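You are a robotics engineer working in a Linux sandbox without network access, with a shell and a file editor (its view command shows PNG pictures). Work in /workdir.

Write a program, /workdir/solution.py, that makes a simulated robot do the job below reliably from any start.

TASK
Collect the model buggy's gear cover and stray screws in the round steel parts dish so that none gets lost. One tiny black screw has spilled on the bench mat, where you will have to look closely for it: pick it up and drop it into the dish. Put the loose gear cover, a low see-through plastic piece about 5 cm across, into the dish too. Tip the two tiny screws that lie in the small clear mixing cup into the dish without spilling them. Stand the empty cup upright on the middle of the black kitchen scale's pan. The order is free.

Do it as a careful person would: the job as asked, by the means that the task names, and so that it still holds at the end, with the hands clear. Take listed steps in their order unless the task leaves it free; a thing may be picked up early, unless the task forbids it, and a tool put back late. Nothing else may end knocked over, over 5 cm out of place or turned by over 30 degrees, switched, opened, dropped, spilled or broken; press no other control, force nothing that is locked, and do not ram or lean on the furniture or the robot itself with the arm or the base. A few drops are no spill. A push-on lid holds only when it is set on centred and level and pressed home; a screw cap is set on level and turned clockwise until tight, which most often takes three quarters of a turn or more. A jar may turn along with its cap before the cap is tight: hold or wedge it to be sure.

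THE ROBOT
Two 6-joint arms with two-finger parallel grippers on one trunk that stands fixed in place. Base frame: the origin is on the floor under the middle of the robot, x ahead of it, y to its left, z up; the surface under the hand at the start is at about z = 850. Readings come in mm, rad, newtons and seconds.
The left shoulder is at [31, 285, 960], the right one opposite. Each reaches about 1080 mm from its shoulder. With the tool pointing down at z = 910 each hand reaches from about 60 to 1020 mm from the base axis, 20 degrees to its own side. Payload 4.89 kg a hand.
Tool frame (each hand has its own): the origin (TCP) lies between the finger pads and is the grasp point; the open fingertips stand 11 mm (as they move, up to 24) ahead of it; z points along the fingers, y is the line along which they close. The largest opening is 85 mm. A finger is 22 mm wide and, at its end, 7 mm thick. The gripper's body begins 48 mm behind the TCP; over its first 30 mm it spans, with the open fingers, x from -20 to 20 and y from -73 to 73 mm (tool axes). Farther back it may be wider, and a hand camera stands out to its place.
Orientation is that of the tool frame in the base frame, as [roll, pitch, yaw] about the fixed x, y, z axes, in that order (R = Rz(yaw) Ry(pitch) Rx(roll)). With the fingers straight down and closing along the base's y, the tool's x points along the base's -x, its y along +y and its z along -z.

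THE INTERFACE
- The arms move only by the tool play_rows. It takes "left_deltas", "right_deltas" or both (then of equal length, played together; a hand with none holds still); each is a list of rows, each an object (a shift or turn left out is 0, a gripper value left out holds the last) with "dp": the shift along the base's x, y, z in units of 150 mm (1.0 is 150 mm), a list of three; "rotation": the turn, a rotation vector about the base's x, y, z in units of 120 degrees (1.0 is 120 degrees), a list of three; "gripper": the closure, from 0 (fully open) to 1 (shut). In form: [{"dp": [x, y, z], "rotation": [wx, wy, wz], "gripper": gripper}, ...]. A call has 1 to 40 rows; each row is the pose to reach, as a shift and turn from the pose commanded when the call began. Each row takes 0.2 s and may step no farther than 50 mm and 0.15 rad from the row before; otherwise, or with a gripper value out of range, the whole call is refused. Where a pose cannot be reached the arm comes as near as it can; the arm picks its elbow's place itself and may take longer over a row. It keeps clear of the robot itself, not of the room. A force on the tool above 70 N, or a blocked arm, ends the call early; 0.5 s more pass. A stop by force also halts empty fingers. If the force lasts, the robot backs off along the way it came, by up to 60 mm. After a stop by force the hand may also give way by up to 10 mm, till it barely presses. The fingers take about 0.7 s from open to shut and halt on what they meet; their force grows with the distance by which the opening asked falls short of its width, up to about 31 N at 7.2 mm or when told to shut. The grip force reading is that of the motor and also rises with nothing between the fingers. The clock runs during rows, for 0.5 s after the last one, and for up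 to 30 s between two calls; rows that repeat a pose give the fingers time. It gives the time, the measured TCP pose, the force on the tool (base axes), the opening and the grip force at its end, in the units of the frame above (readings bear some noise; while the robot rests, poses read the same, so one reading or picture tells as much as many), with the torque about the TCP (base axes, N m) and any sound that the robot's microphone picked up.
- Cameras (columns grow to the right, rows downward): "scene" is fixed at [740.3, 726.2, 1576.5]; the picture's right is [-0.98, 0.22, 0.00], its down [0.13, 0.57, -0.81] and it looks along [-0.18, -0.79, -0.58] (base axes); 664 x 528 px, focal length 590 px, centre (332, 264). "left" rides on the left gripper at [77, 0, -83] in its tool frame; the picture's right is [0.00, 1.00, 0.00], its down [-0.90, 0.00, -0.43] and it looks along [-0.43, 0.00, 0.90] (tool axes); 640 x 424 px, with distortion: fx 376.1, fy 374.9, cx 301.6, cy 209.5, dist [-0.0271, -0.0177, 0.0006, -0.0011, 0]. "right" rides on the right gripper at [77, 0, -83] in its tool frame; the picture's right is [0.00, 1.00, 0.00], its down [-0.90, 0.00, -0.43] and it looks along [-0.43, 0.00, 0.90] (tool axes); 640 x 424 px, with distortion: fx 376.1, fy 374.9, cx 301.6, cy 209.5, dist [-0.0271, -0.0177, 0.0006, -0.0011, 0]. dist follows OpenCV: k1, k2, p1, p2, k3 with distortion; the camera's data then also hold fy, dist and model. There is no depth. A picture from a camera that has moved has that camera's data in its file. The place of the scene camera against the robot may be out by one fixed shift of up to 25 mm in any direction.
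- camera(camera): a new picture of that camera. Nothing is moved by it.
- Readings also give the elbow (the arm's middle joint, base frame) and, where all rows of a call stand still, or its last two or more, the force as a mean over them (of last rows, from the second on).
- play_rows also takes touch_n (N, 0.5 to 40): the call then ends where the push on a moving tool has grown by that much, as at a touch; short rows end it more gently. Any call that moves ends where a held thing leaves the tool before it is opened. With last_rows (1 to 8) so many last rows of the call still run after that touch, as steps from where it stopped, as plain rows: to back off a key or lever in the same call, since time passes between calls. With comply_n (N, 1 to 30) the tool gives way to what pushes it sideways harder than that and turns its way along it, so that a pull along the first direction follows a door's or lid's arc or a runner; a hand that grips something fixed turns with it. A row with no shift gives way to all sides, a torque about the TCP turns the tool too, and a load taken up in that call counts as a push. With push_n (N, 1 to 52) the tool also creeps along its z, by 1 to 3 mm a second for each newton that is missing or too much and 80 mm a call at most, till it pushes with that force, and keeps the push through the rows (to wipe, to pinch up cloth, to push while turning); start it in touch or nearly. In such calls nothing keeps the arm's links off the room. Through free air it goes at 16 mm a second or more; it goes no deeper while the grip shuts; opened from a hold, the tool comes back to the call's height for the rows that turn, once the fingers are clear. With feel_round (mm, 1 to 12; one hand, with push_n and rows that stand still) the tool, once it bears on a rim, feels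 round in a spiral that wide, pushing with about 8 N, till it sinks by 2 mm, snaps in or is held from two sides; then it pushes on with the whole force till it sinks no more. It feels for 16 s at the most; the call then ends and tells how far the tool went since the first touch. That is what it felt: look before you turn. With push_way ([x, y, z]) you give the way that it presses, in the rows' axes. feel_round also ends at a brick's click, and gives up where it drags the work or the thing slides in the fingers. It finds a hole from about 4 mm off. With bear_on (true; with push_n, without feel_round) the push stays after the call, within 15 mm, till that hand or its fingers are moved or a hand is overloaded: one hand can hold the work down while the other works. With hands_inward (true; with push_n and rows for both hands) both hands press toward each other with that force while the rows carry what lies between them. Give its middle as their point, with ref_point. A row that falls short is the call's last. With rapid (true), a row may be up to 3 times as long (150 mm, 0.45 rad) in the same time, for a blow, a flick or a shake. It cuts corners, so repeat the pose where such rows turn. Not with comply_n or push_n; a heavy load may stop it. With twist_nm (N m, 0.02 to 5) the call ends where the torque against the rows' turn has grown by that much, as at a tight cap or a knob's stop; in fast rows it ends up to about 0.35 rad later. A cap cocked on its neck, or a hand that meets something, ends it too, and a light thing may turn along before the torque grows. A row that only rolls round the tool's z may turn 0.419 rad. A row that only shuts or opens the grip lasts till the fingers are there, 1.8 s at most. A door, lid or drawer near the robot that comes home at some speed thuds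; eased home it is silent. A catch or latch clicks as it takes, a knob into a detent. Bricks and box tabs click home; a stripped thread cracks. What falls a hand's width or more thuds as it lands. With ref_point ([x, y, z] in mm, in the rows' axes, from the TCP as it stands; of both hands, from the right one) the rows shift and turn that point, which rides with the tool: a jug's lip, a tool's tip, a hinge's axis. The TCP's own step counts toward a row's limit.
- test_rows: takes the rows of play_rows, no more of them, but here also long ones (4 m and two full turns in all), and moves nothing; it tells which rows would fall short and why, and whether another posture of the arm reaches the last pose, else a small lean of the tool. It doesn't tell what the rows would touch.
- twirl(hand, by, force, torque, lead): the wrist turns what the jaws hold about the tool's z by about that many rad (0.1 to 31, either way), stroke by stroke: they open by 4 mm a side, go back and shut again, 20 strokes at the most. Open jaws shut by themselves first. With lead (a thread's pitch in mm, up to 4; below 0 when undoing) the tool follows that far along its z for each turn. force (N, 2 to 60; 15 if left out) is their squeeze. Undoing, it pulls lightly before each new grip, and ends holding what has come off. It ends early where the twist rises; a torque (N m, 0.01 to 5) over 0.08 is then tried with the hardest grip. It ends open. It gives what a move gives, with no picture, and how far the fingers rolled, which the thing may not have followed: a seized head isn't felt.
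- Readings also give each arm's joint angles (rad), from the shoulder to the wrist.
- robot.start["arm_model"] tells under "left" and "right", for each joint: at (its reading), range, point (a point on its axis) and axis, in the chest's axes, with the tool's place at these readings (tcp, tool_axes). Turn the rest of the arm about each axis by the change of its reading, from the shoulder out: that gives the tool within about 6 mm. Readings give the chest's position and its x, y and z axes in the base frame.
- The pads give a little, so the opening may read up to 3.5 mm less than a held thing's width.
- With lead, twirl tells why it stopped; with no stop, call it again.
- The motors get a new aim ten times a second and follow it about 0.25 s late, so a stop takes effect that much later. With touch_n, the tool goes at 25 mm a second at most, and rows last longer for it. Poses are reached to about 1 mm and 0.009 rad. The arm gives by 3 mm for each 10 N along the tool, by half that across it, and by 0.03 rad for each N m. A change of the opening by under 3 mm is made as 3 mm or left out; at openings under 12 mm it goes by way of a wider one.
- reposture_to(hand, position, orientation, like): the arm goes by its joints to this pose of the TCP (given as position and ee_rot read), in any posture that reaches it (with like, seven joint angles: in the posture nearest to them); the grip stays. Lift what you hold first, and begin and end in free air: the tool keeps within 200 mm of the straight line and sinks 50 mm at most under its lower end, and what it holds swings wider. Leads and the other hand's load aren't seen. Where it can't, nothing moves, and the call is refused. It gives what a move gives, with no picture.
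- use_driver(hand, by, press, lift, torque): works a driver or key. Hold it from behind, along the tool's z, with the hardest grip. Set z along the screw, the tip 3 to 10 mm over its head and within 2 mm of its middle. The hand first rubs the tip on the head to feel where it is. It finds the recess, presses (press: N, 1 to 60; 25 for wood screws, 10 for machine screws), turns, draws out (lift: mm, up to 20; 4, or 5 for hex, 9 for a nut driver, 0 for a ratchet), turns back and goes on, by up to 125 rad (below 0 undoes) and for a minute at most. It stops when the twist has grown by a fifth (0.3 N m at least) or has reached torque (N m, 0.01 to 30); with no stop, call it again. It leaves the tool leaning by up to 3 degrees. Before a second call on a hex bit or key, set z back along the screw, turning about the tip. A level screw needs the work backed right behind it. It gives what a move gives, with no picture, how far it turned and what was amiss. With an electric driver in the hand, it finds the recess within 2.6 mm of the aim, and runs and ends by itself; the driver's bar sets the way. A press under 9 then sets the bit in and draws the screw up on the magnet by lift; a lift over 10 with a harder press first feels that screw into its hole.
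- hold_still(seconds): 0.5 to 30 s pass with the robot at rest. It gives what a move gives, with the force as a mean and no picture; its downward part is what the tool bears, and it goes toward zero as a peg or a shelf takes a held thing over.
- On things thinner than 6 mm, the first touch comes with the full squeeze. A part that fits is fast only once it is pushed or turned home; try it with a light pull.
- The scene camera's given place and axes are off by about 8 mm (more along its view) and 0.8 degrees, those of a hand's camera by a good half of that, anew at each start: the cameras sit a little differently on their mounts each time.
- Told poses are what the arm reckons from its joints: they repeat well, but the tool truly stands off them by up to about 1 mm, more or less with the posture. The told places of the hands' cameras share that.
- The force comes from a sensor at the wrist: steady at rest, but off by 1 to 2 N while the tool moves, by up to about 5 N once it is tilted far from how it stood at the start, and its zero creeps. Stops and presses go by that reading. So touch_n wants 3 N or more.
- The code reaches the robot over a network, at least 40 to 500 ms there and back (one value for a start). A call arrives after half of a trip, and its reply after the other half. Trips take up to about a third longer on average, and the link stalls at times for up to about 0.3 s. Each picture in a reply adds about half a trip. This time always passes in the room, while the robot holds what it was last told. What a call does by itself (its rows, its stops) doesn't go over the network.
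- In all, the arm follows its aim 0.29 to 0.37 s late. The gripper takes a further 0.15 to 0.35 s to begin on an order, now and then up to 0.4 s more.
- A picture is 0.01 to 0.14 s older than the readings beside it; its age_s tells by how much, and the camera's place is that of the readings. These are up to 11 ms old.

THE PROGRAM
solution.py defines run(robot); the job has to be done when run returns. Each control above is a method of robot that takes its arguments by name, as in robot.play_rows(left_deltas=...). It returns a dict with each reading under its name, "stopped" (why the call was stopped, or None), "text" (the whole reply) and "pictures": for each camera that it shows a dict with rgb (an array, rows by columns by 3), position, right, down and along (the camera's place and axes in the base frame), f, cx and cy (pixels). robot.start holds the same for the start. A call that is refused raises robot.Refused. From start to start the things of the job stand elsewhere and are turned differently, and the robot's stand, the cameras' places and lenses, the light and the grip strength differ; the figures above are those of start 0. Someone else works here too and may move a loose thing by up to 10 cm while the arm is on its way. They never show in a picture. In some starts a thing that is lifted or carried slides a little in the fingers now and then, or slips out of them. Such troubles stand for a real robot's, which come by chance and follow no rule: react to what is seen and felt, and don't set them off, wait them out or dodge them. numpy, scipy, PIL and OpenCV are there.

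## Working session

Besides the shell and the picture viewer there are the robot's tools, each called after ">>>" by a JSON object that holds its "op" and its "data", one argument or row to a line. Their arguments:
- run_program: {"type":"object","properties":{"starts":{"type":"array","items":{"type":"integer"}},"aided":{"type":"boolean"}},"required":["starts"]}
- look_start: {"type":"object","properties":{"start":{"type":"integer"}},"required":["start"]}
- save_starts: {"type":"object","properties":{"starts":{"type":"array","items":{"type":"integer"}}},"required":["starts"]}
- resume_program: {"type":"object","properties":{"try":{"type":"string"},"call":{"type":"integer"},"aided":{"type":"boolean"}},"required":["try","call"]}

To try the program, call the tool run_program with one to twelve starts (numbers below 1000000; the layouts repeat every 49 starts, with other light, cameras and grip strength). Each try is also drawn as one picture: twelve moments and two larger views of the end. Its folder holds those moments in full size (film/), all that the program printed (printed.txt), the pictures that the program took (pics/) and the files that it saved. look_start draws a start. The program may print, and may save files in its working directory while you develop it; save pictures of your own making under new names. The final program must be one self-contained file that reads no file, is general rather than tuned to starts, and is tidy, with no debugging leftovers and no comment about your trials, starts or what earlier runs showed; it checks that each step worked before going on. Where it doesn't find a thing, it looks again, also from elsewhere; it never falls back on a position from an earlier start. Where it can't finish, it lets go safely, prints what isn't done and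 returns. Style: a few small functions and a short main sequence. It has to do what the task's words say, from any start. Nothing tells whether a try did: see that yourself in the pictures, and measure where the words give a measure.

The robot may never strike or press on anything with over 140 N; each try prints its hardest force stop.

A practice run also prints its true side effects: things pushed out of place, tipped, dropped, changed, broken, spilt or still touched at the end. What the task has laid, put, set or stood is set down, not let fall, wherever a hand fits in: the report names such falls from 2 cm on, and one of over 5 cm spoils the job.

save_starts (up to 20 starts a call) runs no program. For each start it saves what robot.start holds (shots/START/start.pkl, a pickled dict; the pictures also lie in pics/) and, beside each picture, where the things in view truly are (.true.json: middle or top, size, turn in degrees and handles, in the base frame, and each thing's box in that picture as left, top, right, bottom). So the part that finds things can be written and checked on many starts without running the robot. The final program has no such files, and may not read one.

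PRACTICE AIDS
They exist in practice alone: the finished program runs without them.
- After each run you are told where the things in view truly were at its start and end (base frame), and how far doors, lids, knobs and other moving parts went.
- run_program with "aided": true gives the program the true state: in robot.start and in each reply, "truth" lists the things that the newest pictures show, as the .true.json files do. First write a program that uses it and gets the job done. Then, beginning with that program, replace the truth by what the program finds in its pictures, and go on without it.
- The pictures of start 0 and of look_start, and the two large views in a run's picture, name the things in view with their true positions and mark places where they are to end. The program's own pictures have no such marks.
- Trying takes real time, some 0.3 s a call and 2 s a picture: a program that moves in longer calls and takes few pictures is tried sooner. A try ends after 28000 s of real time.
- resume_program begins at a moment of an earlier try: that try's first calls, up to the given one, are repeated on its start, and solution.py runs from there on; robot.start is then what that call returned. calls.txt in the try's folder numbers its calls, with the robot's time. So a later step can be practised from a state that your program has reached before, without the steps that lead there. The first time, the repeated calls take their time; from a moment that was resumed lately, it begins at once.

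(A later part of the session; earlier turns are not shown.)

View /workdir/dev/m.png

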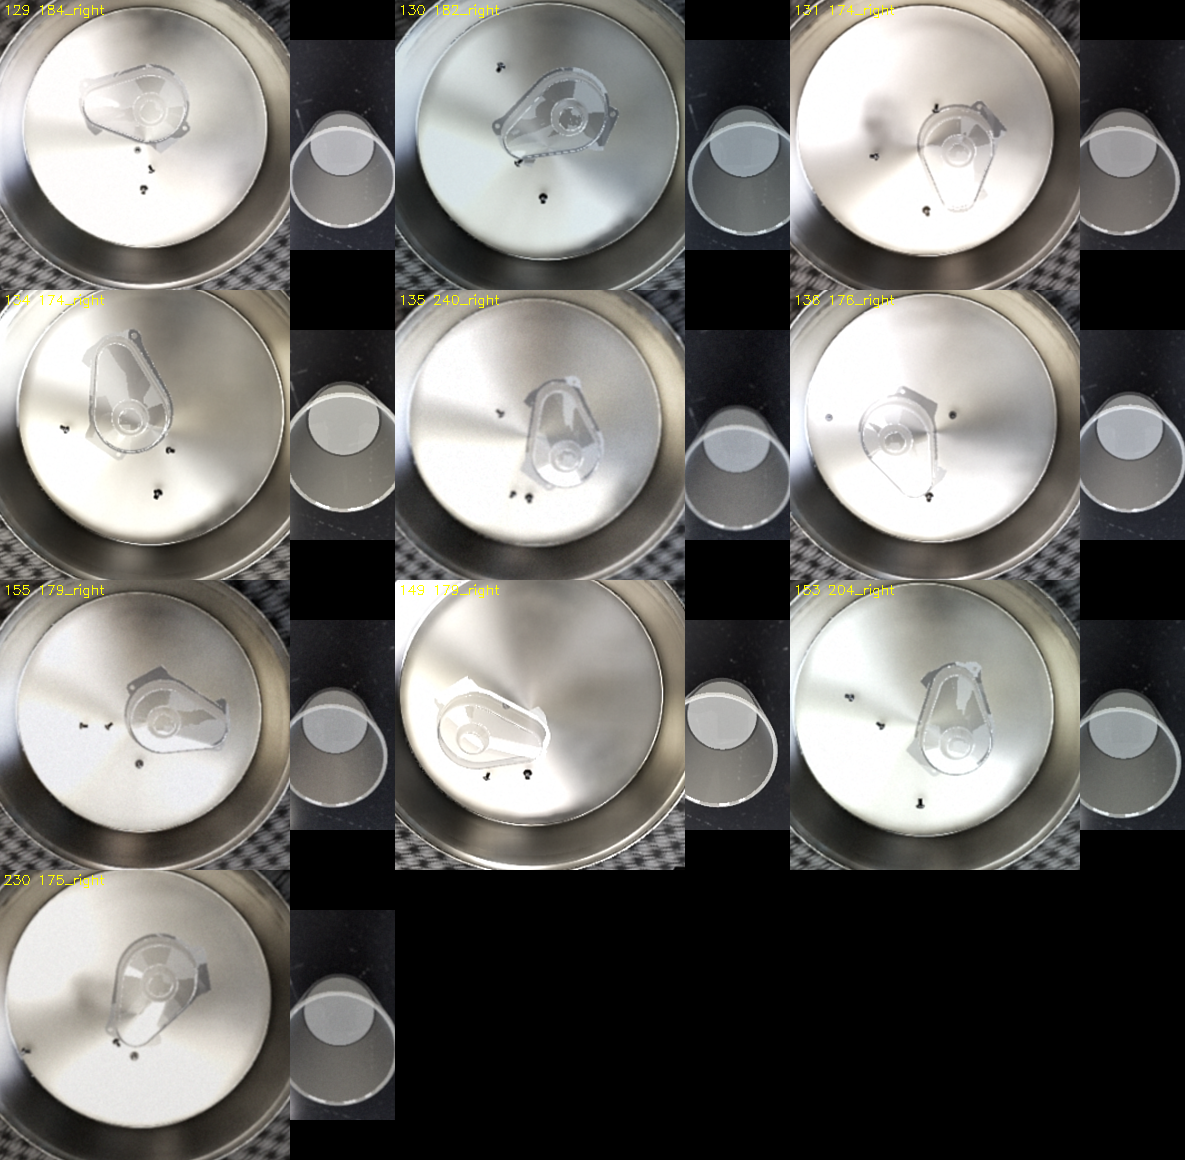

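>>> {"op": "run_program", "data": {
  "starts": [39,40,41,42,43,44,45,46,47,48]
}}

```text
start 39: the program ran to its end; ended at 332 s after 165 calls; force stops 0; side effects: none; picture: runs/044_start39/film.png
truly, at the start (base frame, mm): steel parts dish middle [460.0, -199.0, 871.0], turned -6.0 degrees; clear gear cover middle [971.0, -162.0, 858.0], turned -143.0 degrees; mixing cup middle [468.0, -13.0, 878.0], turned 95.0 degrees; kitchen scale pan top [508.0, 190.0, 868.0], turned -90.0 degrees; kitchen scale tare button middle [404.0, 135.0, 869.0], slid to -0.0 (shut 0.0, open 2.0); kitchen scale middle [490.0, 190.0, 859.0], turned -90.0 degrees; battery pack middle [660.0, -310.0, 858.0], turned -102.0 degrees; battery pack middle [665.0, -380.0, 858.0], turned -10.0 degrees; front suspension arm middle [688.0, 137.0, 875.0], turned to -0.1 degrees (shut -2.0, open 11.0); steering knuckle middle [690.0, 109.0, 877.0], turned to -0.0 degrees (shut -25.0, open 25.0); ribbed front wheel middle [690.0, 100.0, 877.0], turned 0.0 degrees; front suspension arm middle [686.0, 214.0, 875.0], turned to -0.1 degrees (shut -2.0, open 11.0); tie rod middle [705.0, 132.0, 877.0], slid to -0.0 (shut -7.0, open 7.0); ribbed front wheel middle [688.0, 248.0, 877.0], turned -3.0 degrees; steering bellcrank middle [715.0, 166.0, 872.0], turned to -0.0 degrees (shut -25.0, open 25.0); steering bellcrank middle [714.0, 186.0, 872.0], turned to -0.0 degrees (shut -25.0, open 25.0)
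truly, at the end (base frame, mm): motor screw middle [490.0, -185.0, 866.0], turned 29.0 degrees; steel parts dish middle [460.0, -199.0, 871.0], turned -6.0 degrees; clear gear cover middle [450.0, -187.0, 873.0], turned 162.0 degrees; mixing cup middle [510.0, 190.0, 896.0], turned 105.0 degrees; kitchen scale pan top [508.0, 190.0, 868.0], turned -90.0 degrees
truly, parts that move: kitchen scale tare button slides from 0 (shut) to 2 (open) mm: -0 at the start, -0 to -0 on the way, -0 at the end; front suspension arm turns from -2 (shut) to 11 (open) degrees: -0.1 at the start, -0.1 to -0.1 on the way, -0.1 at the end; steering knuckle turns from -25 (shut) to 25 (open) degrees: -0 at the start, -0 to -0 on the way, -0 at the end; front suspension arm turns from -2 (shut) to 11 (open) degrees: -0.1 at the start, -0.1 to -0.1 on the way, -0.1 at the end; tie rod slides from -7 (shut) to 7 (open) mm: -0 at the start, -0 to -0 on the way, -0 at the end; steering bellcrank turns from -25 (shut) to 25 (open) degrees: -0 at the start, -0 to -0 on the way, -0 at the end; steering bellcrank turns from -25 (shut) to 25 (open) degrees: -0 at the start, -0 to -0 on the way, -0 at the end; front suspension arm turns from -2 (shut) to 11 (open) degrees: -0.1 at the start, -0.1 to -0.1 on the way, -0.1 at the end

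start 40: the program ran to its end; ended at 1429 s after 813 calls; force stops 8, the hardest at 70 N; side effects: pressed on shelf with the arm or base; picture: runs/044_start40/film.png
truly, at the start (base frame, mm): steel parts dish middle [290.0, -297.0, 871.0], turned -121.0 degrees; clear gear cover middle [878.0, -56.0, 858.0], turned 44.0 degrees; mixing cup middle [382.0, 125.0, 878.0], turned -63.0 degrees; kitchen scale pan top [358.0, 290.0, 868.0], turned -90.0 degrees; battery pack middle [510.0, -210.0, 858.0], turned -102.0 degrees; brushed motor middle [605.0, -175.0, 866.0], turned -90.0 degrees; battery pack middle [515.0, -280.0, 858.0], turned -10.0 degrees; battery pack middle [580.0, -250.0, 858.0], turned -82.0 degrees; brushed motor middle [590.0, -120.0, 866.0], turned -90.0 degrees; run-in voltage dial middle [694.0, -199.0, 884.0], turned to 0.0 degrees (shut 0.0, open 90.0); run-in stand switch middle [691.0, -148.0, 880.0], slid to 0.0 (shut 0.0, open 8.0); ribbed front wheel middle [540.0, 200.0, 877.0], turned 0.0 degrees; front suspension arm middle [538.0, 237.0, 875.0], turned to -0.1 degrees (shut -2.0, open 11.0); charger mode dial middle [620.0, -420.0, 894.0], turned to 0.0 degrees (shut 0.0, open 90.0); tie rod middle [555.0, 232.0, 877.0], slid to -0.0 (shut -7.0, open 7.0); motor run-in stand middle [720.0, -195.0, 871.0], turned -90.0 degrees
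truly, at the end (base frame, mm): steel parts dish middle [290.0, -297.0, 871.0], turned -121.0 degrees; clear gear cover middle [878.0, -56.0, 858.0], turned 44.0 degrees; mixing cup middle [382.0, 125.0, 878.0], turned -63.0 degrees; battery pack middle [520.0, -550.0, 858.0], turned -20.0 degrees; kitchen scale middle [340.0, 290.0, 859.0], turned -90.0 degrees
truly, parts that move: run-in voltage dial turns from 0 (shut) to 90 (open) degrees: 0 at the start, 0 to 0 on the way, 0 at the end; run-in stand switch slides from 0 (shut) to 8 (open) mm: 0 at the start, 0 to 0 on the way, 0 at the end; front suspension arm turns from -2 (shut) to 11 (open) degrees: -0.1 at the start, -0.1 to -0.1 on the way, -0.1 at the end; charger mode dial turns from 0 (shut) to 90 (open) degrees: 0 at the start, 0 to 0 on the way, 0 at the end; tie rod slides from -7 (shut) to 7 (open) mm: -0 at the start, -0 to -0 on the way, -0 at the end; charger start key slides from 0 (shut) to 2 (open) mm: -0 at the start, -0 to -0 on the way, -0 at the end; kitchen scale tare button slides from 0 (shut) to 2 (open) mm: -0 at the start, -0 to -0 on the way, -0 at the end; steering knuckle turns from -25 (shut) to 25 (open) degrees: -0 at the start, -0 to -0 on the way, -0 at the end
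 in row 7 (left hand): the arm was blocked; the commanded pose is now the measured one
check_pour: stopped in row 7 (left hand): the arm was blocked (hand on something outside); the commanded pose is now the measured one
check_pour: stopped in row 7 (left hand): the arm was blocked (hand on something outside); the commanded pose is now the measured one
check_pour: stopped in row 7 (left hand): the arm was blocked; the commanded pose is now the measured one
check_pour: stopped in row 8 (left hand): the arm was blocked (hand on something outside); the commanded pose is now the measured one
check_pour: stopped in row 7 (left hand): the arm was blocked (hand on something outside); the commanded pose is now the measured one
check_pour: stopped in row 7 (left hand): the arm was blocked; the commanded pose is now the measured one
check_pour: stopped in row 7 (left hand): the arm was blocked (hand on something outside); the commanded pose is now the measured one
Not done: check_pour.
collect_cover: stopped in row 7 (left hand): the arm was blocked (hand on something outside); the commanded pose is now the measured one
collect_cover: stopped in row 8 (left hand): the arm was blocked (hand on something outside); the commanded pose is now the measured one
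collect_cover: stopped in row 7 (left hand): the force on the tool passed its limit at 70 N (the readings are from after the stop); the commanded pose is now the measured one
collect_cover: stopped in row 7 (left hand): the arm was blocked (hand on something outside); the commanded pose is now the measured one
collect_cover: stopped in row 7 (left hand): the arm was blocked (hand on something outside); the commanded pose is now the measured one
collect_cover: stopped in row 7 (left hand): the force on the tool passed its limit at 70 N (the readings are from after the stop); the commanded pose is now the measured one
collect_cover: stopped in row 7 (left hand): the arm was blocked (hand on something outside); the commanded pose is now the measured one
collect_cover: stopped in row 7 (left hand): the arm was blocked (hand on something outside); the commanded pose is now the measured one
collect_cover: stopped in row 6 (left hand): the arm was blocked (hand on something outside); the commanded pose is now the measured one
collect_cover: stopped in row 7 (left hand): the force on the tool passed its limit at 70 N (the readings are from after the stop); the commanded pose is now the measured one
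Not done: collect_cover.

start 41: the program ran to its end; ended at 305 s after 161 calls; force stops 0; side effects: none; picture: runs/044_start41/film.png
truly, at the start (base frame, mm): steel parts dish middle [682.0, -94.0, 871.0], turned -171.0 degrees; clear gear cover middle [862.0, -201.0, 858.0], turned -173.0 degrees; mixing cup middle [512.0, -56.0, 878.0], turned -163.0 degrees; kitchen scale pan top [608.0, 140.0, 868.0], turned -90.0 degrees; kitchen scale tare button middle [504.0, 85.0, 869.0], slid to -0.0 (shut 0.0, open 2.0); kitchen scale middle [590.0, 140.0, 859.0], turned -90.0 degrees
truly, at the end (base frame, mm): steel parts dish middle [682.0, -94.0, 871.0], turned -171.0 degrees; clear gear cover middle [665.0, -97.0, 872.0], turned 159.0 degrees; mixing cup middle [609.0, 138.0, 896.0], turned -158.0 degrees; kitchen scale pan top [608.0, 140.0, 868.0], turned -90.0 degrees
truly, parts that move: kitchen scale tare button slides from 0 (shut) to 2 (open) mm: -0 at the start, -0 to -0 on the way, -0 at the end; servo tester switch slides from 0 (shut) to 8 (open) mm: 0 at the start, 0 to 0 on the way, 0 at the end; servo tester knob turns from -70 (shut) to 70 (open) degrees: -0 at the start, -0 to -0 on the way, -0 at the end; steering knuckle turns from -25 (shut) to 25 (open) degrees: -0 at the start, -0 to -0 on the way, -0 at the end; front suspension arm turns from -2 (shut) to 11 (open) degrees: -0.1 at the start, -0.1 to -0.1 on the way, -0.1 at the end; steering bellcrank turns from -25 (shut) to 25 (open) degrees: -0 at the start, -0 to -0 on the way, -0 at the end; tie rod slides from -7 (shut) to 7 (open) mm: -0 at the start, -0 to -0 on the way, -0 at the end; pit stand turntable turns from 0 (shut) to 360 (open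) degrees: 30 at the start, 30 to 30 on the way, 30 at the end

start 42: the program ran to its end; ended at 355 s after 161 calls; force stops 0; side effects: none; picture: runs/044_start42/film.png
truly, at the start (base frame, mm): steel parts dish middle [542.0, -489.0, 871.0], turned 155.0 degrees; clear gear cover middle [1014.0, 22.0, 858.0], turned -167.0 degrees; mixing cup middle [490.0, -182.0, 878.0], turned 109.0 degrees; kitchen scale pan top [558.0, 140.0, 868.0], turned -90.0 degrees; pliers middle [688.0, 558.0, 858.0], turned -84.0 degrees
truly, at the end (base frame, mm): steel parts dish middle [542.0, -489.0, 871.0], turned 155.0 degrees; clear gear cover middle [546.0, -475.0, 873.0], turned 155.0 degrees; mixing cup middle [560.0, 140.0, 896.0], turned 128.0 degrees; kitchen scale pan top [558.0, 140.0, 868.0], turned -90.0 degrees
truly, parts that move: kitchen scale tare button slides from 0 (shut) to 2 (open) mm: -0 at the start, -0 to -0 on the way, -0 at the end; servo tester switch slides from 0 (shut) to 8 (open) mm: 0 at the start, 0 to 0 on the way, 0 at the end; servo tester knob turns from -70 (shut) to 70 (open) degrees: -0 at the start, -0 to -0 on the way, -0 at the end; front suspension arm turns from -2 (shut) to 11 (open) degrees: -0.1 at the start, -0.1 to -0.1 on the way, -0.1 at the end; pit stand turntable turns from 0 (shut) to 360 (open) degrees: 30 at the start, 30 to 30 on the way, 30 at the end; steering bellcrank turns from -25 (shut) to 25 (open) degrees: -0 at the start, -0 to -0 on the way, -0 at the end; front suspension arm turns from -2 (shut) to 11 (open) degrees: -0.1 at the start, -0.1 to -0.1 on the way, -0.1 at the end; front suspension arm turns from -2 (shut) to 11 (open) degrees: -0.1 at the start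, -0.1 to -0.1 on the way, -0.1 at the end

start 43: the program ran to its end; ended at 376 s after 218 calls; force stops 0; side effects: none; picture: runs/044_start43/film.png
truly, at the start (base frame, mm): steel parts dish middle [548.0, -353.0, 871.0], turned 129.0 degrees; clear gear cover middle [1037.0, -103.0, 858.0], turned -138.0 degrees; mixing cup middle [667.0, -172.0, 878.0], turned -43.0 degrees; kitchen scale pan top [608.0, 140.0, 868.0], turned -90.0 degrees; kitchen scale tare button middle [504.0, 85.0, 869.0], slid to -0.0 (shut 0.0, open 2.0)
truly, at the end (base frame, mm): steel parts dish middle [548.0, -353.0, 871.0], turned 129.0 degrees; clear gear cover middle [540.0, -342.0, 873.0], turned 165.0 degrees; mixing cup middle [608.0, 139.0, 896.0], turned -27.0 degrees; kitchen scale pan top [608.0, 140.0, 868.0], turned -90.0 degrees
truly, parts that move: kitchen scale tare button slides from 0 (shut) to 2 (open) mm: -0 at the start, -0 to -0 on the way, -0 at the end; servo tester switch slides from 0 (shut) to 8 (open) mm: 0 at the start, 0 to 0 on the way, 0 at the end; servo tester knob turns from -70 (shut) to 70 (open) degrees: -0 at the start, -0 to -0 on the way, -0 at the end; steering knuckle turns from -25 (shut) to 25 (open) degrees: -0 at the start, -0 to -0 on the way, -0 at the end; front suspension arm turns from -2 (shut) to 11 (open) degrees: -0.1 at the start, -0.1 to -0.1 on the way, -0.1 at the end; tie rod slides from -7 (shut) to 7 (open) mm: -0 at the start, -0 to -0 on the way, -0 at the end; steering bellcrank turns from -25 (shut) to 25 (open) degrees: -0 at the start, -0 to -0 on the way, -0 at the end; steering rack slides from -7 (shut) to 7 (open) mm: -0 at the start, -0 to -0 on the way, -0 at the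 end
empty_cup: the cup does not stand empty on the middle of the pan

start 44: the program ran to its end; ended at 529 s after 252 calls; force stops 0; side effects: none; picture: runs/044_start44/film.png
truly, at the start (base frame, mm): steel parts dish middle [480.0, -495.0, 871.0], turned -77.0 degrees; clear gear cover middle [938.0, -194.0, 858.0], turned -87.0 degrees; mixing cup middle [561.0, -139.0, 878.0], turned -98.0 degrees; kitchen scale pan top [558.0, 140.0, 868.0], turned -90.0 degrees; kitchen scale tare button middle [454.0, 85.0, 869.0], slid to -0.0 (shut 0.0, open 2.0); battery pack middle [715.0, -430.0, 858.0], turned -10.0 degrees; battery pack middle [710.0, -360.0, 858.0], turned -102.0 degrees; kitchen scale middle [540.0, 140.0, 859.0], turned -90.0 degrees
truly, at the end (base frame, mm): steel parts dish middle [482.0, -496.0, 871.0], turned -74.0 degrees; clear gear cover middle [485.0, -477.0, 873.0], turned -40.0 degrees; mixing cup middle [558.0, 138.0, 896.0], turned -80.0 degrees; kitchen scale pan top [558.0, 140.0, 868.0], turned -90.0 degrees
truly, parts that move: kitchen scale tare button slides from 0 (shut) to 2 (open) mm: -0 at the start, -0 to -0 on the way, -0 at the end; servo tester switch slides from 0 (shut) to 8 (open) mm: 0 at the start, 0 to 0 on the way, 0 at the end; servo tester knob turns from -70 (shut) to 70 (open) degrees: -0 at the start, -0 to -0 on the way, -0 at the end; front suspension arm turns from -2 (shut) to 11 (open) degrees: -0.1 at the start, -0.1 to -0.1 on the way, -0.1 at the end; pit stand turntable turns from 0 (shut) to 360 (open) degrees: 30 at the start, 30 to 30 on the way, 30 at the end; steering bellcrank turns from -25 (shut) to 25 (open) degrees: -0 at the start, -0 to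 -0 on the way, -0 at the end; front suspension arm turns from -2 (shut) to 11 (open) degrees: -0.1 at the start, -0.1 to -0.1 on the way, -0.1 at the end; front suspension arm turns from -2 (shut) to 11 (open) degrees: -0.1 at the start, -0.1 to -0.1 on the way, -0.1 at the end
empty_cup: the dish is not seen where it was thought to be

start 45: the program ran to its end; ended at 865 s after 531 calls; force stops 0; side effects: gear cover was dropped, not set down; picture: runs/044_start45/film.png
truly, at the start (base frame, mm): steel parts dish middle [532.0, -238.0, 871.0], turned 40.0 degrees; clear gear cover middle [1078.0, 212.0, 858.0], turned -25.0 degrees; mixing cup middle [501.0, -9.0, 878.0], turned -161.0 degrees; kitchen scale pan top [608.0, 190.0, 868.0], turned -90.0 degrees; kitchen scale tare button middle [504.0, 135.0, 869.0], slid to -0.0 (shut 0.0, open 2.0); kitchen scale middle [590.0, 190.0, 859.0], turned -90.0 degrees
truly, at the end (base frame, mm): steel parts dish middle [532.0, -238.0, 871.0], turned 40.0 degrees; clear gear cover middle [1062.0, 182.0, 858.0], turned -133.0 degrees; mixing cup middle [608.0, 189.0, 896.0], turned -164.0 degrees; kitchen scale pan top [608.0, 190.0, 868.0], turned -90.0 degrees
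truly, parts that move: kitchen scale tare button slides from 0 (shut) to 2 (open) mm: -0 at the start, -0 to -0 on the way, -0 at the end; servo tester switch slides from 0 (shut) to 8 (open) mm: 0 at the start, 0 to 0 on the way, 0 at the end; servo tester knob turns from -70 (shut) to 70 (open) degrees: -0 at the start, -0 to -0 on the way, -0 at the end; front suspension arm turns from -2 (shut) to 11 (open) degrees: -0.1 at the start, -0.1 to -0.1 on the way, -0.1 at the end; tie rod slides from -7 (shut) to 7 (open) mm: -0 at the start, -0 to -0 on the way, -0 at the end; steering bellcrank turns from -25 (shut) to 25 (open) degrees: -0 at the start, -0 to -0 on the way, -0 at the end; front suspension arm turns from -2 (shut) to 11 (open) degrees: -0.1 at the start, -0.3 to -0.1 on the way, -0.3 at the end; steering bellcrank turns from -25 (shut) to 25 (open) degrees: -0 at the start, -0 to -0 on the way, -0 at the end
empty_cup: the cup does not stand empty on the middle of the pan
collect_cover: the arm cannot reach its place
collect_cover: the fingers met something on their way to the cover
collect_cover: the arm cannot reach its place
collect_cover: the arm cannot reach its place
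collect_cover: the arm cannot reach its place
collect_cover: the arm cannot reach its place
collect_cover: the arm cannot reach its place
collect_cover: the arm cannot reach its place
collect_cover: the arm cannot reach its place
collect_cover: the arm cannot reach its place
collect_cover: the arm cannot reach its place
collect_cover: the arm cannot reach its place
collect_cover: the arm cannot reach its place
collect_cover: the arm cannot reach its place
collect_cover: the arm cannot reach its place
collect_cover: the arm cannot reach its place
collect_cover: the arm cannot reach its place
collect_cover: the arm cannot reach its place
collect_cover: the arm cannot reach its place
collect_cover: the arm cannot reach its place
Not done: collect_cover.

start 46: the program ran to its end; ended at 298 s after 161 calls; force stops 0; side effects: none; picture: runs/044_start46/film.png
truly, at the start (base frame, mm): steel parts dish middle [589.0, -325.0, 871.0], turned 159.0 degrees; clear gear cover middle [782.0, 7.0, 858.0], turned -91.0 degrees; mixing cup middle [474.0, -181.0, 878.0], turned -106.0 degrees; kitchen scale pan top [608.0, 190.0, 868.0], turned -90.0 degrees; kitchen scale tare button middle [504.0, 135.0, 869.0], slid to -0.0 (shut 0.0, open 2.0); kitchen scale middle [590.0, 190.0, 859.0], turned -90.0 degrees
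truly, at the end (base frame, mm): steel parts dish middle [589.0, -325.0, 871.0], turned 159.0 degrees; clear gear cover middle [574.0, -315.0, 873.0], turned -31.0 degrees; mixing cup middle [606.0, 188.0, 896.0], turned -88.0 degrees; kitchen scale pan top [608.0, 190.0, 868.0], turned -90.0 degrees
truly, parts that move: kitchen scale tare button slides from 0 (shut) to 2 (open) mm: -0 at the start, -0 to -0 on the way, -0 at the end; servo tester switch slides from 0 (shut) to 8 (open) mm: 0 at the start, 0 to 0 on the way, 0 at the end; servo tester knob turns from -70 (shut) to 70 (open) degrees: -0 at the start, -0 to -0 on the way, -0 at the end; front suspension arm turns from -2 (shut) to 11 (open) degrees: -0.1 at the start, -0.1 to -0.1 on the way, -0.1 at the end; tie rod slides from -7 (shut) to 7 (open) mm: -0 at the start, -0 to -0 on the way, -0 at the end; front suspension arm turns from -2 (shut) to 11 (open) degrees: -0.1 at the start, -0.1 to -0.1 on the way, -0.1 at the end; steering bellcrank turns from -25 (shut) to 25 (open) degrees: -0 at the start, -0 to -0 on the way, -0 at the end; front suspension arm turns from -2 (shut) to 11 (open) degrees: -0.1 at the start, -0.1 to -0.1 on the way, -0.1 at the end

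start 47: the program ran to its end; ended at 325 s after 161 calls; force stops 0; side effects: none; picture: runs/044_start47/film.png
truly, at the start (base frame, mm): steel parts dish middle [633.0, -201.0, 871.0], turned -178.0 degrees; clear gear cover middle [752.0, -55.0, 858.0], turned -97.0 degrees; mixing cup middle [586.0, -48.0, 878.0], turned 168.0 degrees; kitchen scale pan top [558.0, 140.0, 868.0], turned -90.0 degrees; kitchen scale tare button middle [454.0, 85.0, 869.0], slid to -0.0 (shut 0.0, open 2.0); kitchen scale middle [540.0, 140.0, 859.0], turned -90.0 degrees; battery pack middle [710.0, -360.0, 858.0], turned -102.0 degrees; battery pack middle [715.0, -430.0, 858.0], turned -10.0 degrees; front suspension arm middle [736.0, 164.0, 875.0], turned to -0.1 degrees (shut -2.0, open 11.0); ribbed front wheel middle [738.0, 198.0, 877.0], turned -3.0 degrees; front suspension arm middle [738.0, 87.0, 875.0], turned to -0.1 degrees (shut -2.0, open 11.0); wheel nut middle [738.0, 207.0, 878.0], turned -3.0 degrees; steering knuckle middle [740.0, 59.0, 877.0], turned to -0.0 degrees (shut -25.0, open 25.0); ribbed front wheel middle [740.0, 50.0, 877.0], turned 0.0 degrees; tie rod middle [752.0, 168.0, 877.0], slid to -0.0 (shut -7.0, open 7.0); steering rack middle [752.0, 126.0, 870.0], slid to -0.0 (shut -7.0, open 7.0)
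truly, at the end (base frame, mm): steel parts dish middle [633.0, -201.0, 871.0], turned -178.0 degrees; clear gear cover middle [618.0, -192.0, 873.0], turned -23.0 degrees; mixing cup middle [558.0, 139.0, 896.0], turned -169.0 degrees; kitchen scale pan top [558.0, 140.0, 868.0], turned -90.0 degrees
truly, parts that move: kitchen scale tare button slides from 0 (shut) to 2 (open) mm: -0 at the start, -0 to -0 on the way, -0 at the end; front suspension arm turns from -2 (shut) to 11 (open) degrees: -0.1 at the start, -0.1 to -0.1 on the way, -0.1 at the end; front suspension arm turns from -2 (shut) to 11 (open) degrees: -0.1 at the start, -0.1 to -0.1 on the way, -0.1 at the end; steering knuckle turns from -25 (shut) to 25 (open) degrees: -0 at the start, -0 to -0 on the way, -0 at the end; tie rod slides from -7 (shut) to 7 (open) mm: -0 at the start, -0 to -0 on the way, -0 at the end; steering rack slides from -7 (shut) to 7 (open) mm: -0 at the start, -0 to -0 on the way, -0 at the end; servo tester switch slides from 0 (shut) to 8 (open) mm: 0 at the start, 0 to 0 on the way, 0 at the end; servo tester knob turns from -70 (shut) to 70 (open) degrees: -0 at the start, -0 to -0 on the way, -0 at the end

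start 48: the program ran to its end; ended at 348 s after 164 calls; force stops 0; side effects: none; picture: runs/044_start48/film.png
truly, at the start (base frame, mm): steel parts dish middle [585.0, -250.0, 871.0], turned -100.0 degrees; clear gear cover middle [1020.0, 182.0, 858.0], turned 156.0 degrees; mixing cup middle [436.0, 0.0, 878.0], turned 3.0 degrees; kitchen scale pan top [558.0, 190.0, 868.0], turned -90.0 degrees; kitchen scale tare button middle [454.0, 135.0, 869.0], slid to -0.0 (shut 0.0, open 2.0); kitchen scale middle [540.0, 190.0, 859.0], turned -90.0 degrees; battery pack middle [710.0, -310.0, 858.0], turned -102.0 degrees
truly, at the end (base frame, mm): motor screw middle [619.0, -241.0, 866.0], turned 15.0 degrees; steel parts dish middle [585.0, -250.0, 871.0], turned -100.0 degrees; clear gear cover middle [572.0, -261.0, 873.0], turned 77.0 degrees; mixing cup middle [559.0, 190.0, 896.0], turned 5.0 degrees; cover screw middle [596.0, -253.0, 865.0], turned -79.0 degrees; cover screw middle [604.0, -273.0, 865.0], turned -11.0 degrees; kitchen scale pan top [558.0, 190.0, 868.0], turned -90.0 degrees
truly, parts that move: kitchen scale tare button slides from 0 (shut) to 2 (open) mm: -0 at the start, -0 to -0 on the way, -0 at the end; steering knuckle turns from -25 (shut) to 25 (open) degrees: -0 at the start, -0 to -0 on the way, -0 at the end; servo tester switch slides from 0 (shut) to 8 (open) mm: 0 at the start, 0 to 0 on the way, 0 at the end; servo tester knob turns from -70 (shut) to 70 (open) degrees: -0 at the start, -0 to -0 on the way, -0 at the end; front suspension arm turns from -2 (shut) to 11 (open) degrees: -0.1 at the start, -0.1 to -0.1 on the way, -0.1 at the end; tie rod slides from -7 (shut) to 7 (open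) mm: -0 at the start, -0 to -0 on the way, -0 at the end; steering bellcrank turns from -25 (shut) to 25 (open) degrees: -0 at the start, -0 to -0 on the way, -0 at the end; steering bellcrank turns from -25 (shut) to 25 (open) degrees: -0 at the start, -0 to -0 on the way, -0 at the end
```

```bash
cd /workdir && sed -n 1,330p solution.py
```

```text
"""Collect the stray screws and the gear cover in the parts dish, and stand the cup on the scale.

Lengths are in mm and angles in rad. A hand's pose is [x, y, z, heading, lean]: at lean 0 the
fingers point down and close across the heading; a lean swings their tips toward the heading.
Things are found by the way in which they hide or veil the weave of the bench mat.
"""
from collections import Counter, namedtuple
from contextlib import suppress
from functools import cached_property
from itertools import combinations, product, zip_longest

import cv2
import numpy as np
from scipy import ndimage as ndi
from scipy.optimize import least_squares
from scipy.spatial.transform import Rotation as Rot

MAT = 850.0
WEAVE = np.array([[0.0269, 0.0806], [0.0806, -0.0269]])  # the mat's checks, in cycles per mm
DISH_FLOOR, DISH_RIM, PAN_HEIGHT, CUP_HEIGHT = 14, 42, 18, 55  # above the mat
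PAN_AHEAD = 18  # the pan's middle from the scale's, away from the display
CAMERA = np.array([77.0, 0.0, -83.0])  # in the tool frame
CUP_LEAN, POUR_TILT, LYING = np.radians([50, 123, 84])  # the hand's lean at an upright cup; tilts of the cup
FAINT, CLEAR = 1.25, 2.9  # scores of a speck that may be a screw
NO_BENCH = 1  # marks the height map before the bench's edge, where nothing stands but no mat lies
OPEN, CELL, UP = 85.2, 2.0, np.array([0, 0, 1.0, 0, 0])
SURVEY = [(400, 390, 1130, 0), (560, 390, 1130, 0.3), (720, 390, 1130, 0), (860, 370, 1130, -0.3),
          (850, 130, 1130, -0.5), (720, 130, 1130, -0.3), (600, 130, 1130, -0.25), (560, 130, 1130, -0.25),
          (560, 130, 1130, 0), (540, 90, 1070, 0), (520, 130, 1070, 0.3), (400, 130, 1130, -0.3)]

# How a thing is held: the tool point that comes to it, that point's height, the opening before the grip
# and in it, the widths that prove a sound hold, the radius of the load, the cost of a rad of lean, and the
# costs of pads that stand 0, 15, ... 90 degrees askew to its length, where it may be squeezed out.
Grip = namedtuple('Grip', 'name point height wide tight widths bulk lean_cost skew_costs')
SCREW = Grip('screw', (9.7, 0, 24.3), 1, 18, 0, (1.3, 5.4), 5, 150, (0, 33, 58, 71, 69, 54, 30))
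CUP = Grip('cup', (0, 0, 3), 37, 70, 37, (38.5, 52), 45, 60, [0] * 7)
FALLEN_CUP = Grip('cup', (0, 0, 11), 21, 70, 35, (36.5, 52), 45, 60, [0] * 7)
COVER = Grip('cover', (0, 0, 22.5), 2, 70, 25, (32.5, 60), 35, 60, (0, 2, 8, 40, 200, 160, 110))


class Mishap(Exception):
    """A step went wrong and has to be begun again."""


class Missing(Mishap):
    """A thing was not found, so the whole bench has to be looked over again."""


class Places(dict):
    def __missing__(self, name):
        raise Missing(f'the {name} was not found')


# ---------------------------------------------------------------- geometry

def unit(angle):
    return np.array([np.cos(angle), np.sin(angle)])


def distance(a, b):
    return np.linalg.norm(np.asarray(a)[..., :2] - np.asarray(b)[..., :2], axis=-1)


def tool_axes(heading, lean):
    return Rot.from_euler('yz', [-lean, heading]).as_matrix() @ np.diag([-1.0, 1.0, -1.0])


def grid(centre, half, step):
    spans = [np.arange(-h, h + step / 2, step) + c for c, h in zip(centre, np.broadcast_to(half, 2))]
    return np.stack(np.meshgrid(*spans, indexing='ij'), -1)


CHART, FINE_CHART = (grid((700, -50), (460, 600), step) for step in (CELL, 1))  # the mapped part of the bench
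PATCH = grid((0, 0), 170, CELL)  # the ground of a template


def chart_value(layer, points):
    cells = np.moveaxis(points[..., :2] - CHART[0, 0], -1, 0) / CELL
    return ndi.map_coordinates(layer, cells, order=0, mode='nearest')


def ring(inner, outer, points=PATCH):
    return (distance(points, (0, 0)) >= inner) & (distance(points, (0, 0)) <= outer)


def box(length, width, angle, points=PATCH):
    along, across = points @ unit(angle), points @ unit(angle + np.pi / 2)
    return (np.abs(along) <= length / 2) & (np.abs(across) <= width / 2)


def oval(length, width, angle, points=PATCH):
    return np.hypot(points @ unit(angle) / length, points @ unit(angle + np.pi / 2) / width) <= 0.5


def subdivide(poses, step, turn):
    """The way from the first pose through the others, in steps of limited shift and turn."""
    way = []
    for a, b in zip(poses, poses[1:]):
        count = max(np.linalg.norm((b - a)[:3]) / step, np.linalg.norm((b - a)[3:]) / turn, 1)
        way += list(np.linspace(a, b, int(np.ceil(count)) + 1)[1:])
    return way


def gripper_hull(opening):
    """Points on the fingers, their links, the palm, the camera and the wrist, in the tool frame."""
    tip, half = np.interp(opening, [17, 42, 68, 85], [24.3, 22.2, 16.8, 11.1]), opening / 2
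    parts = [((-11, 0, 11), (half, half + 9), tip), ((-11, 11), (half, half + 20), tip - 36),
             ((-20, 0, 20), (0, 25, 45, 62 + opening / 8), tip - 58), ((-56, -30, 30), (0, 25), -84),
             ((65, 88), (0, 22), -85), ((100,), (0, 22), -106), ((-60, 0, 60), (0, 30, 60), -200)]
    return np.array([(x, side * y, z) for xs, ys, z in parts for x in xs for y in ys for side in (1, -1)])


# ---------------------------------------------------------------- pictures

def blur(image, sigma):
    return cv2.GaussianBlur(image.astype(np.float32), (0, 0), sigma)


def local_mean(image, where, sigma):
    return blur(image * where, sigma) / (blur(where, sigma) + 1e-9)


def over(layer, region):
    """The mean of a layer under a template's region, for every place of the template."""
    return cv2.filter2D(layer, -1, region / region.sum(), borderType=cv2.BORDER_CONSTANT)


def peaks(score, points, least, apart):
    """The places of a score's local maxima, best first."""
    top = (score == ndi.maximum_filter(score, apart)) & (score > least)
    return list(points[top][np.argsort(-score[top])])


class View:
    """A hand camera's picture. `mount` corrects the camera's place: a shift, and a turn times 500."""

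    def __init__(self, picture, mount, opening, bulk):
        self.picture, self.mount = picture, mount
        v, u = np.indices(picture['rgb'].shape[:2])
        side, gap = np.abs(u - picture['cx']), 1.55 * opening - 12
        fingers = (v > 240) & (side > gap) & (side < gap + 85 + 1.6 * (v - 240))
        self.free = ~fingers & (np.hypot(side, v - 327) >= 3.7 * bulk)

    def frame(self, mount=None):
        mount = self.mount if mount is None else mount
        axes = np.array([self.picture[key] for key in ('right', 'down', 'along')], float).T
        return self.picture['position'] + axes @ mount[:3], axes @ Rot.from_rotvec(mount[3:] / 500).as_matrix()

    def flat(self, points, height=0):
        """The log colours of a level grid of points, and which of them are seen."""
        (eye, axes), lens = self.frame(), self.picture
        drop, step = eye[2] - MAT - height, points[1, 0, 0] - points[0, 0, 0]
        x, y, z = np.moveaxis((points - eye[:2]) @ axes[:2] - drop * axes[2], -1, 0)
        x, y = x / np.maximum(z, 1), y / np.maximum(z, 1)
        k1, k2, p1, p2, k3 = lens['dist']
        r2 = np.minimum(x * x + y * y, 2)
        gain = 1 + r2 * (k1 + r2 * (k2 + r2 * k3))
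        u = (x * gain + 2 * p1 * x * y + p2 * (r2 + 2 * x * x)) * lens['f'] + lens['cx']
        v = (y * gain + 2 * p2 * x * y + p1 * (r2 + 2 * y * y)) * lens['fy'] + lens['cy']
        source = np.dstack([blur(lens['rgb'], max(150 * step / drop, 0.3)), self.free])
        flat = cv2.remap(source, u.astype(np.float32), v.astype(np.float32), cv2.INTER_LINEAR)
        return np.log(flat[..., :3] + 15), (flat[..., 3] > 0.99) & (r2 < 2) & (distance(points, eye) < 1.9 * drop)

    def relief(self, points):
        """The fine light and shade on the mat, and where it is seen."""
        rgb, seen = self.flat(points)
        grey, step = rgb.mean(2), points[1, 0, 0] - points[0, 0, 0]
        return (grey - local_mean(grey, seen, 6 / step)) * seen, seen

    @cached_property
    def layers(self):
        """For each cell of the chart: is it seen, bare mat, veiled by clear plastic, bright?"""
        rgb, seen = self.flat(CHART)
        grey, relief = rgb.mean(2), self.relief(CHART)[0]

        def mean(image, mm=4.5, where=seen):
            return local_mean(image, where, mm / CELL)

        waves = [2 * np.pi * CHART @ k for k in WEAVE]
        weave = np.minimum(*[np.hypot(mean(relief * np.cos(w)), mean(relief * np.sin(w))) for w in waves])
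        purity = 2 * weave / np.sqrt(mean(relief ** 2) + 1e-4)
        mat = ndi.minimum_filter((purity > 0.75) & seen, 5)
        mat &= weave > 0.85 * mean(weave, 40, mat)
        woven = weave > 0.68 * mean(weave, 30, mat)
        lift = mean(grey) - mean(grey, 30, mat)
        tint = np.hypot(*[mean(hue, 3) - mean(hue, 30, mat) for hue in np.moveaxis(np.diff(rgb), -1, 0)])
        kinds = [seen, woven & (purity > 0.62), ~woven & (lift > 0.08) & (tint < 0.16), lift > 0.4]
        return (np.dstack(kinds) & ndi.minimum_filter(seen, 5)[..., None]).astype(np.uint8)

    def layers_at(self, height):
        """The layers as they lie behind the points of a level plane."""
        eye = self.frame()[0]
        zoom = 1 - height / (eye[2] - MAT)
        row, column = (1 - zoom) * (eye[:2] - CHART[0, 0]) / CELL
        return cv2.warpAffine(self.layers, np.array([[zoom, 0, column], [0, zoom, row]]), CHART.shape[1::-1])


def calibrate(views):
    """Fit a camera's mount so that the weave lies alike in all its views, from near pairs to far."""
    mount, corners = views[0].mount, np.argwhere(np.ones((46, 60)))[:, ::-1].astype(np.float32) * 10

    def apart(a, b):
        (p, s), (q, t) = a.frame(), b.frame()
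        return np.linalg.norm(p - q) + 300 * Rot.from_matrix(s @ t.T).magnitude()

    def rays(view, cells):
        eye, axes = view.frame()
        return (np.c_[CHART[0, 0] + CELL * cells[:, ::-1], np.full(len(cells), MAT)] - eye) @ axes

    def landing(view, directions, trial):
        eye, axes = view.frame(trial)
        directions = directions @ axes.T
        return eye[:2] + directions[:, :2] * (MAT - eye[2]) / directions[:, 2:]

    def misfit(change):
        trial = mount + change
        gaps = [(landing(a, p, trial) - landing(b, q, trial)).ravel() for a, b, p, q in pairs]
        return np.concatenate(gaps + [0.05 * trial])

    mount[:] = 0
    for reach in (105, 180, 270, 340):
        pairs, reliefs = [], {view: view.relief(CHART) for view in views}
        for a, b in (pair for pair in combinations(views, 2) if apart(*pair) < reach):
            shared = ndi.minimum_filter(reliefs[a][1] & reliefs[b][1], 19)
            p = corners[shared[:460:10, :600:10].ravel()]
            if len(p) > 10:
                images = [np.clip(128 + 150 * reliefs[view][0], 0, 255).astype(np.uint8) for view in (a, b)]
                q, found, error = cv2.calcOpticalFlowPyrLK(*images, p, None, winSize=(17, 17), maxLevel=0)
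                good = (found[:, 0] > 0) & (error[:, 0] < 14)
                pairs.append((a, b, rays(a, p[good]), rays(b, q[good])))
        fit = least_squares(misfit, np.zeros(6), bounds=(-30 - mount, 30 - mount), loss='cauchy', f_scale=0.5)
        mount += 0.999 * fit.x
    if np.median(np.abs(fit.fun)) > 0.8:
        raise Mishap('the views of the mat do not fit together')


def level(views, height):
    """The views' vote, from -1 to 1, on a level plane: is a point filled, veiled, bright?"""
    seen, bare, veiled, bright = np.moveaxis(sum(v.layers_at(height).astype(np.float32) for v in views), -1, 0)
    return np.array([seen - 2 * bare, 2 * veiled - seen, 2 * bright - seen]) / np.maximum(seen, 1)


def skyline(views):
    """How high things may stand in each cell: up to where some view sees bare mat behind them."""
    standing = np.array([~np.any([v.layers_at(h)[..., 1] for v in views], 0) for h in range(0, 240, 6)])
    tops = 6.0 * np.logical_and.accumulate(standing).sum(0)
    tops[:np.argmax(np.mean(tops == 0, 1) > 0.3) + 3] = NO_BENCH
    return tops


# ---------------------------------------------------------------- finding things

def match_dish(views):
    filled, bright = level(views, DISH_RIM)[0], level(views, DISH_FLOOR)[2]
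    yield (over(filled, ring(62, 80)) - over(filled, ring(82, 96)) + over(bright, ring(0, 58))) / 3, 0


def match_scale(views):
    filled = level(views, PAN_HEIGHT)[0]
    for angle in np.radians(range(-90, 90, 5)):
        yield (over(filled, box(226, 176, angle)) - over(filled, box(256, 206, angle) & ~box(230, 180, angle))) / 2, angle


def match_cup(views):
    (filled, mouth, _), foot = level(views, CUP_HEIGHT - 2), level(views, 4)[1]
    yield (over(mouth, ring(0, 22)) + over(foot, ring(0, 16)) - over(filled, ring(25, 35))) / 3, 0


def match_cover(views):
    filled, veiled, _ = level(views, 4)
    for angle in np.radians(range(-90, 90, 15)):
        inside, around = oval(56, 40, angle), oval(80, 64, angle) & ~oval(62, 46, angle)
        yield (over(filled + veiled, inside) - over(filled, around)) / 3, angle


# For each thing: its templates, the least score from close by, the range to look from, and the aims along the heading.
THINGS = {'dish': (match_dish, 0.27, 225, [0]), 'scale': (match_scale, 0.7, 380, [-55, 55]),
          'cup': (match_cup, 0.65, 195, [0]), 'cover': (match_cover, 0.58, 170, [0])}


def find(name, views, allowed):
    """A thing's [x, y, angle] at its best match in the allowed cells, or None."""
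    match, least = THINGS[name][:2]
    least = 0.46 if len(views) > 2 else least
    score, angle = max(((score * allowed, angle) for score, angle in match(views)), key=lambda m: m[0].max())
    return np.r_[peaks(score, CHART, least, 9)[0], angle] if score.max() > least else None


def pan_way(scale, views):
    """The pan lies off the scale's middle, away from the display, which is bright in every view."""
    bright = level(views, PAN_HEIGHT)[2] > 0.7
    ends = [way * unit(scale[2]) for way in (1, -1)]
    display = [bright[box(24, 56, scale[2], CHART - scale[:2] + 80 * end)].mean() for end in ends]
    return ends[int(display[1] > display[0] + 0.1)]


def without_weave(relief, bare, step):
    """Flatten the peaks that the bare mat's pattern makes in a relief's spectrum."""
    def smooth(spectrum, width):
        return ndi.gaussian_filter(spectrum, width * step * np.array(bare.shape), mode='wrap')

    power = smooth(np.abs(np.fft.fft2(relief * blur(bare, 4 / step) ** 2)) ** 2, 0.008) + 1e-9
    gain = np.minimum(1, 1.2 * np.exp(smooth(np.log(power), 0.05)) / power)
    return np.fft.ifft2(np.fft.fft2(relief) * gain).real


def oddness(view, points, earlier=None):
    """What is left of a view without the weave, or without an earlier view, as multiples of the usual rest."""
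    relief, seen = view.relief(points)
    step, bare = points[1, 0, 0] - points[0, 0, 0], chart_value(view.layers[..., 1], points) > 0
    if not bare.any():
        return 0 * relief, bare
    rest = without_weave(relief, bare, step) if earlier is None else relief - earlier.relief(points)[0]
    return rest / (np.median(np.abs(rest[bare])) + 1e-9), ndi.minimum_filter(seen, int(12 / step), mode='constant')


def screws_on_mat(views, points, least, earlier=()):
    """Small, mostly dark specks that stand out from bare mat all round them, best first."""
    step, speck, stir, count = points[1, 0, 0] - points[0, 0, 0], 0, 0, 0
    for view, before in zip_longest(views, earlier):
        rest, seen = oddness(view, points, before)
        speck += seen * np.log(blur(rest ** 2 * np.where(rest < 0, 1, 0.3), 1.3 / step) + 1)
        stir += seen * np.log(blur(rest ** 2, 1.3 / step) + 1)
        count += seen
    enough, count = count > len(views) // 10, np.maximum(count, 1)
    around = cv2.dilate(np.where(enough, stir / count, 4), ring(6.5, 10, grid((0, 0), 10, step)).astype(np.uint8))
    score = np.exp((speck / count - np.maximum(around, 2.5)) / 2)
    bare = np.all([chart_value(over(level(group, 0)[0], ring(10, 20)), points) < -0.3 for group in (views, earlier) if group], 0)
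    return peaks(score * bare * enough, points, least, int(12 / step))
```

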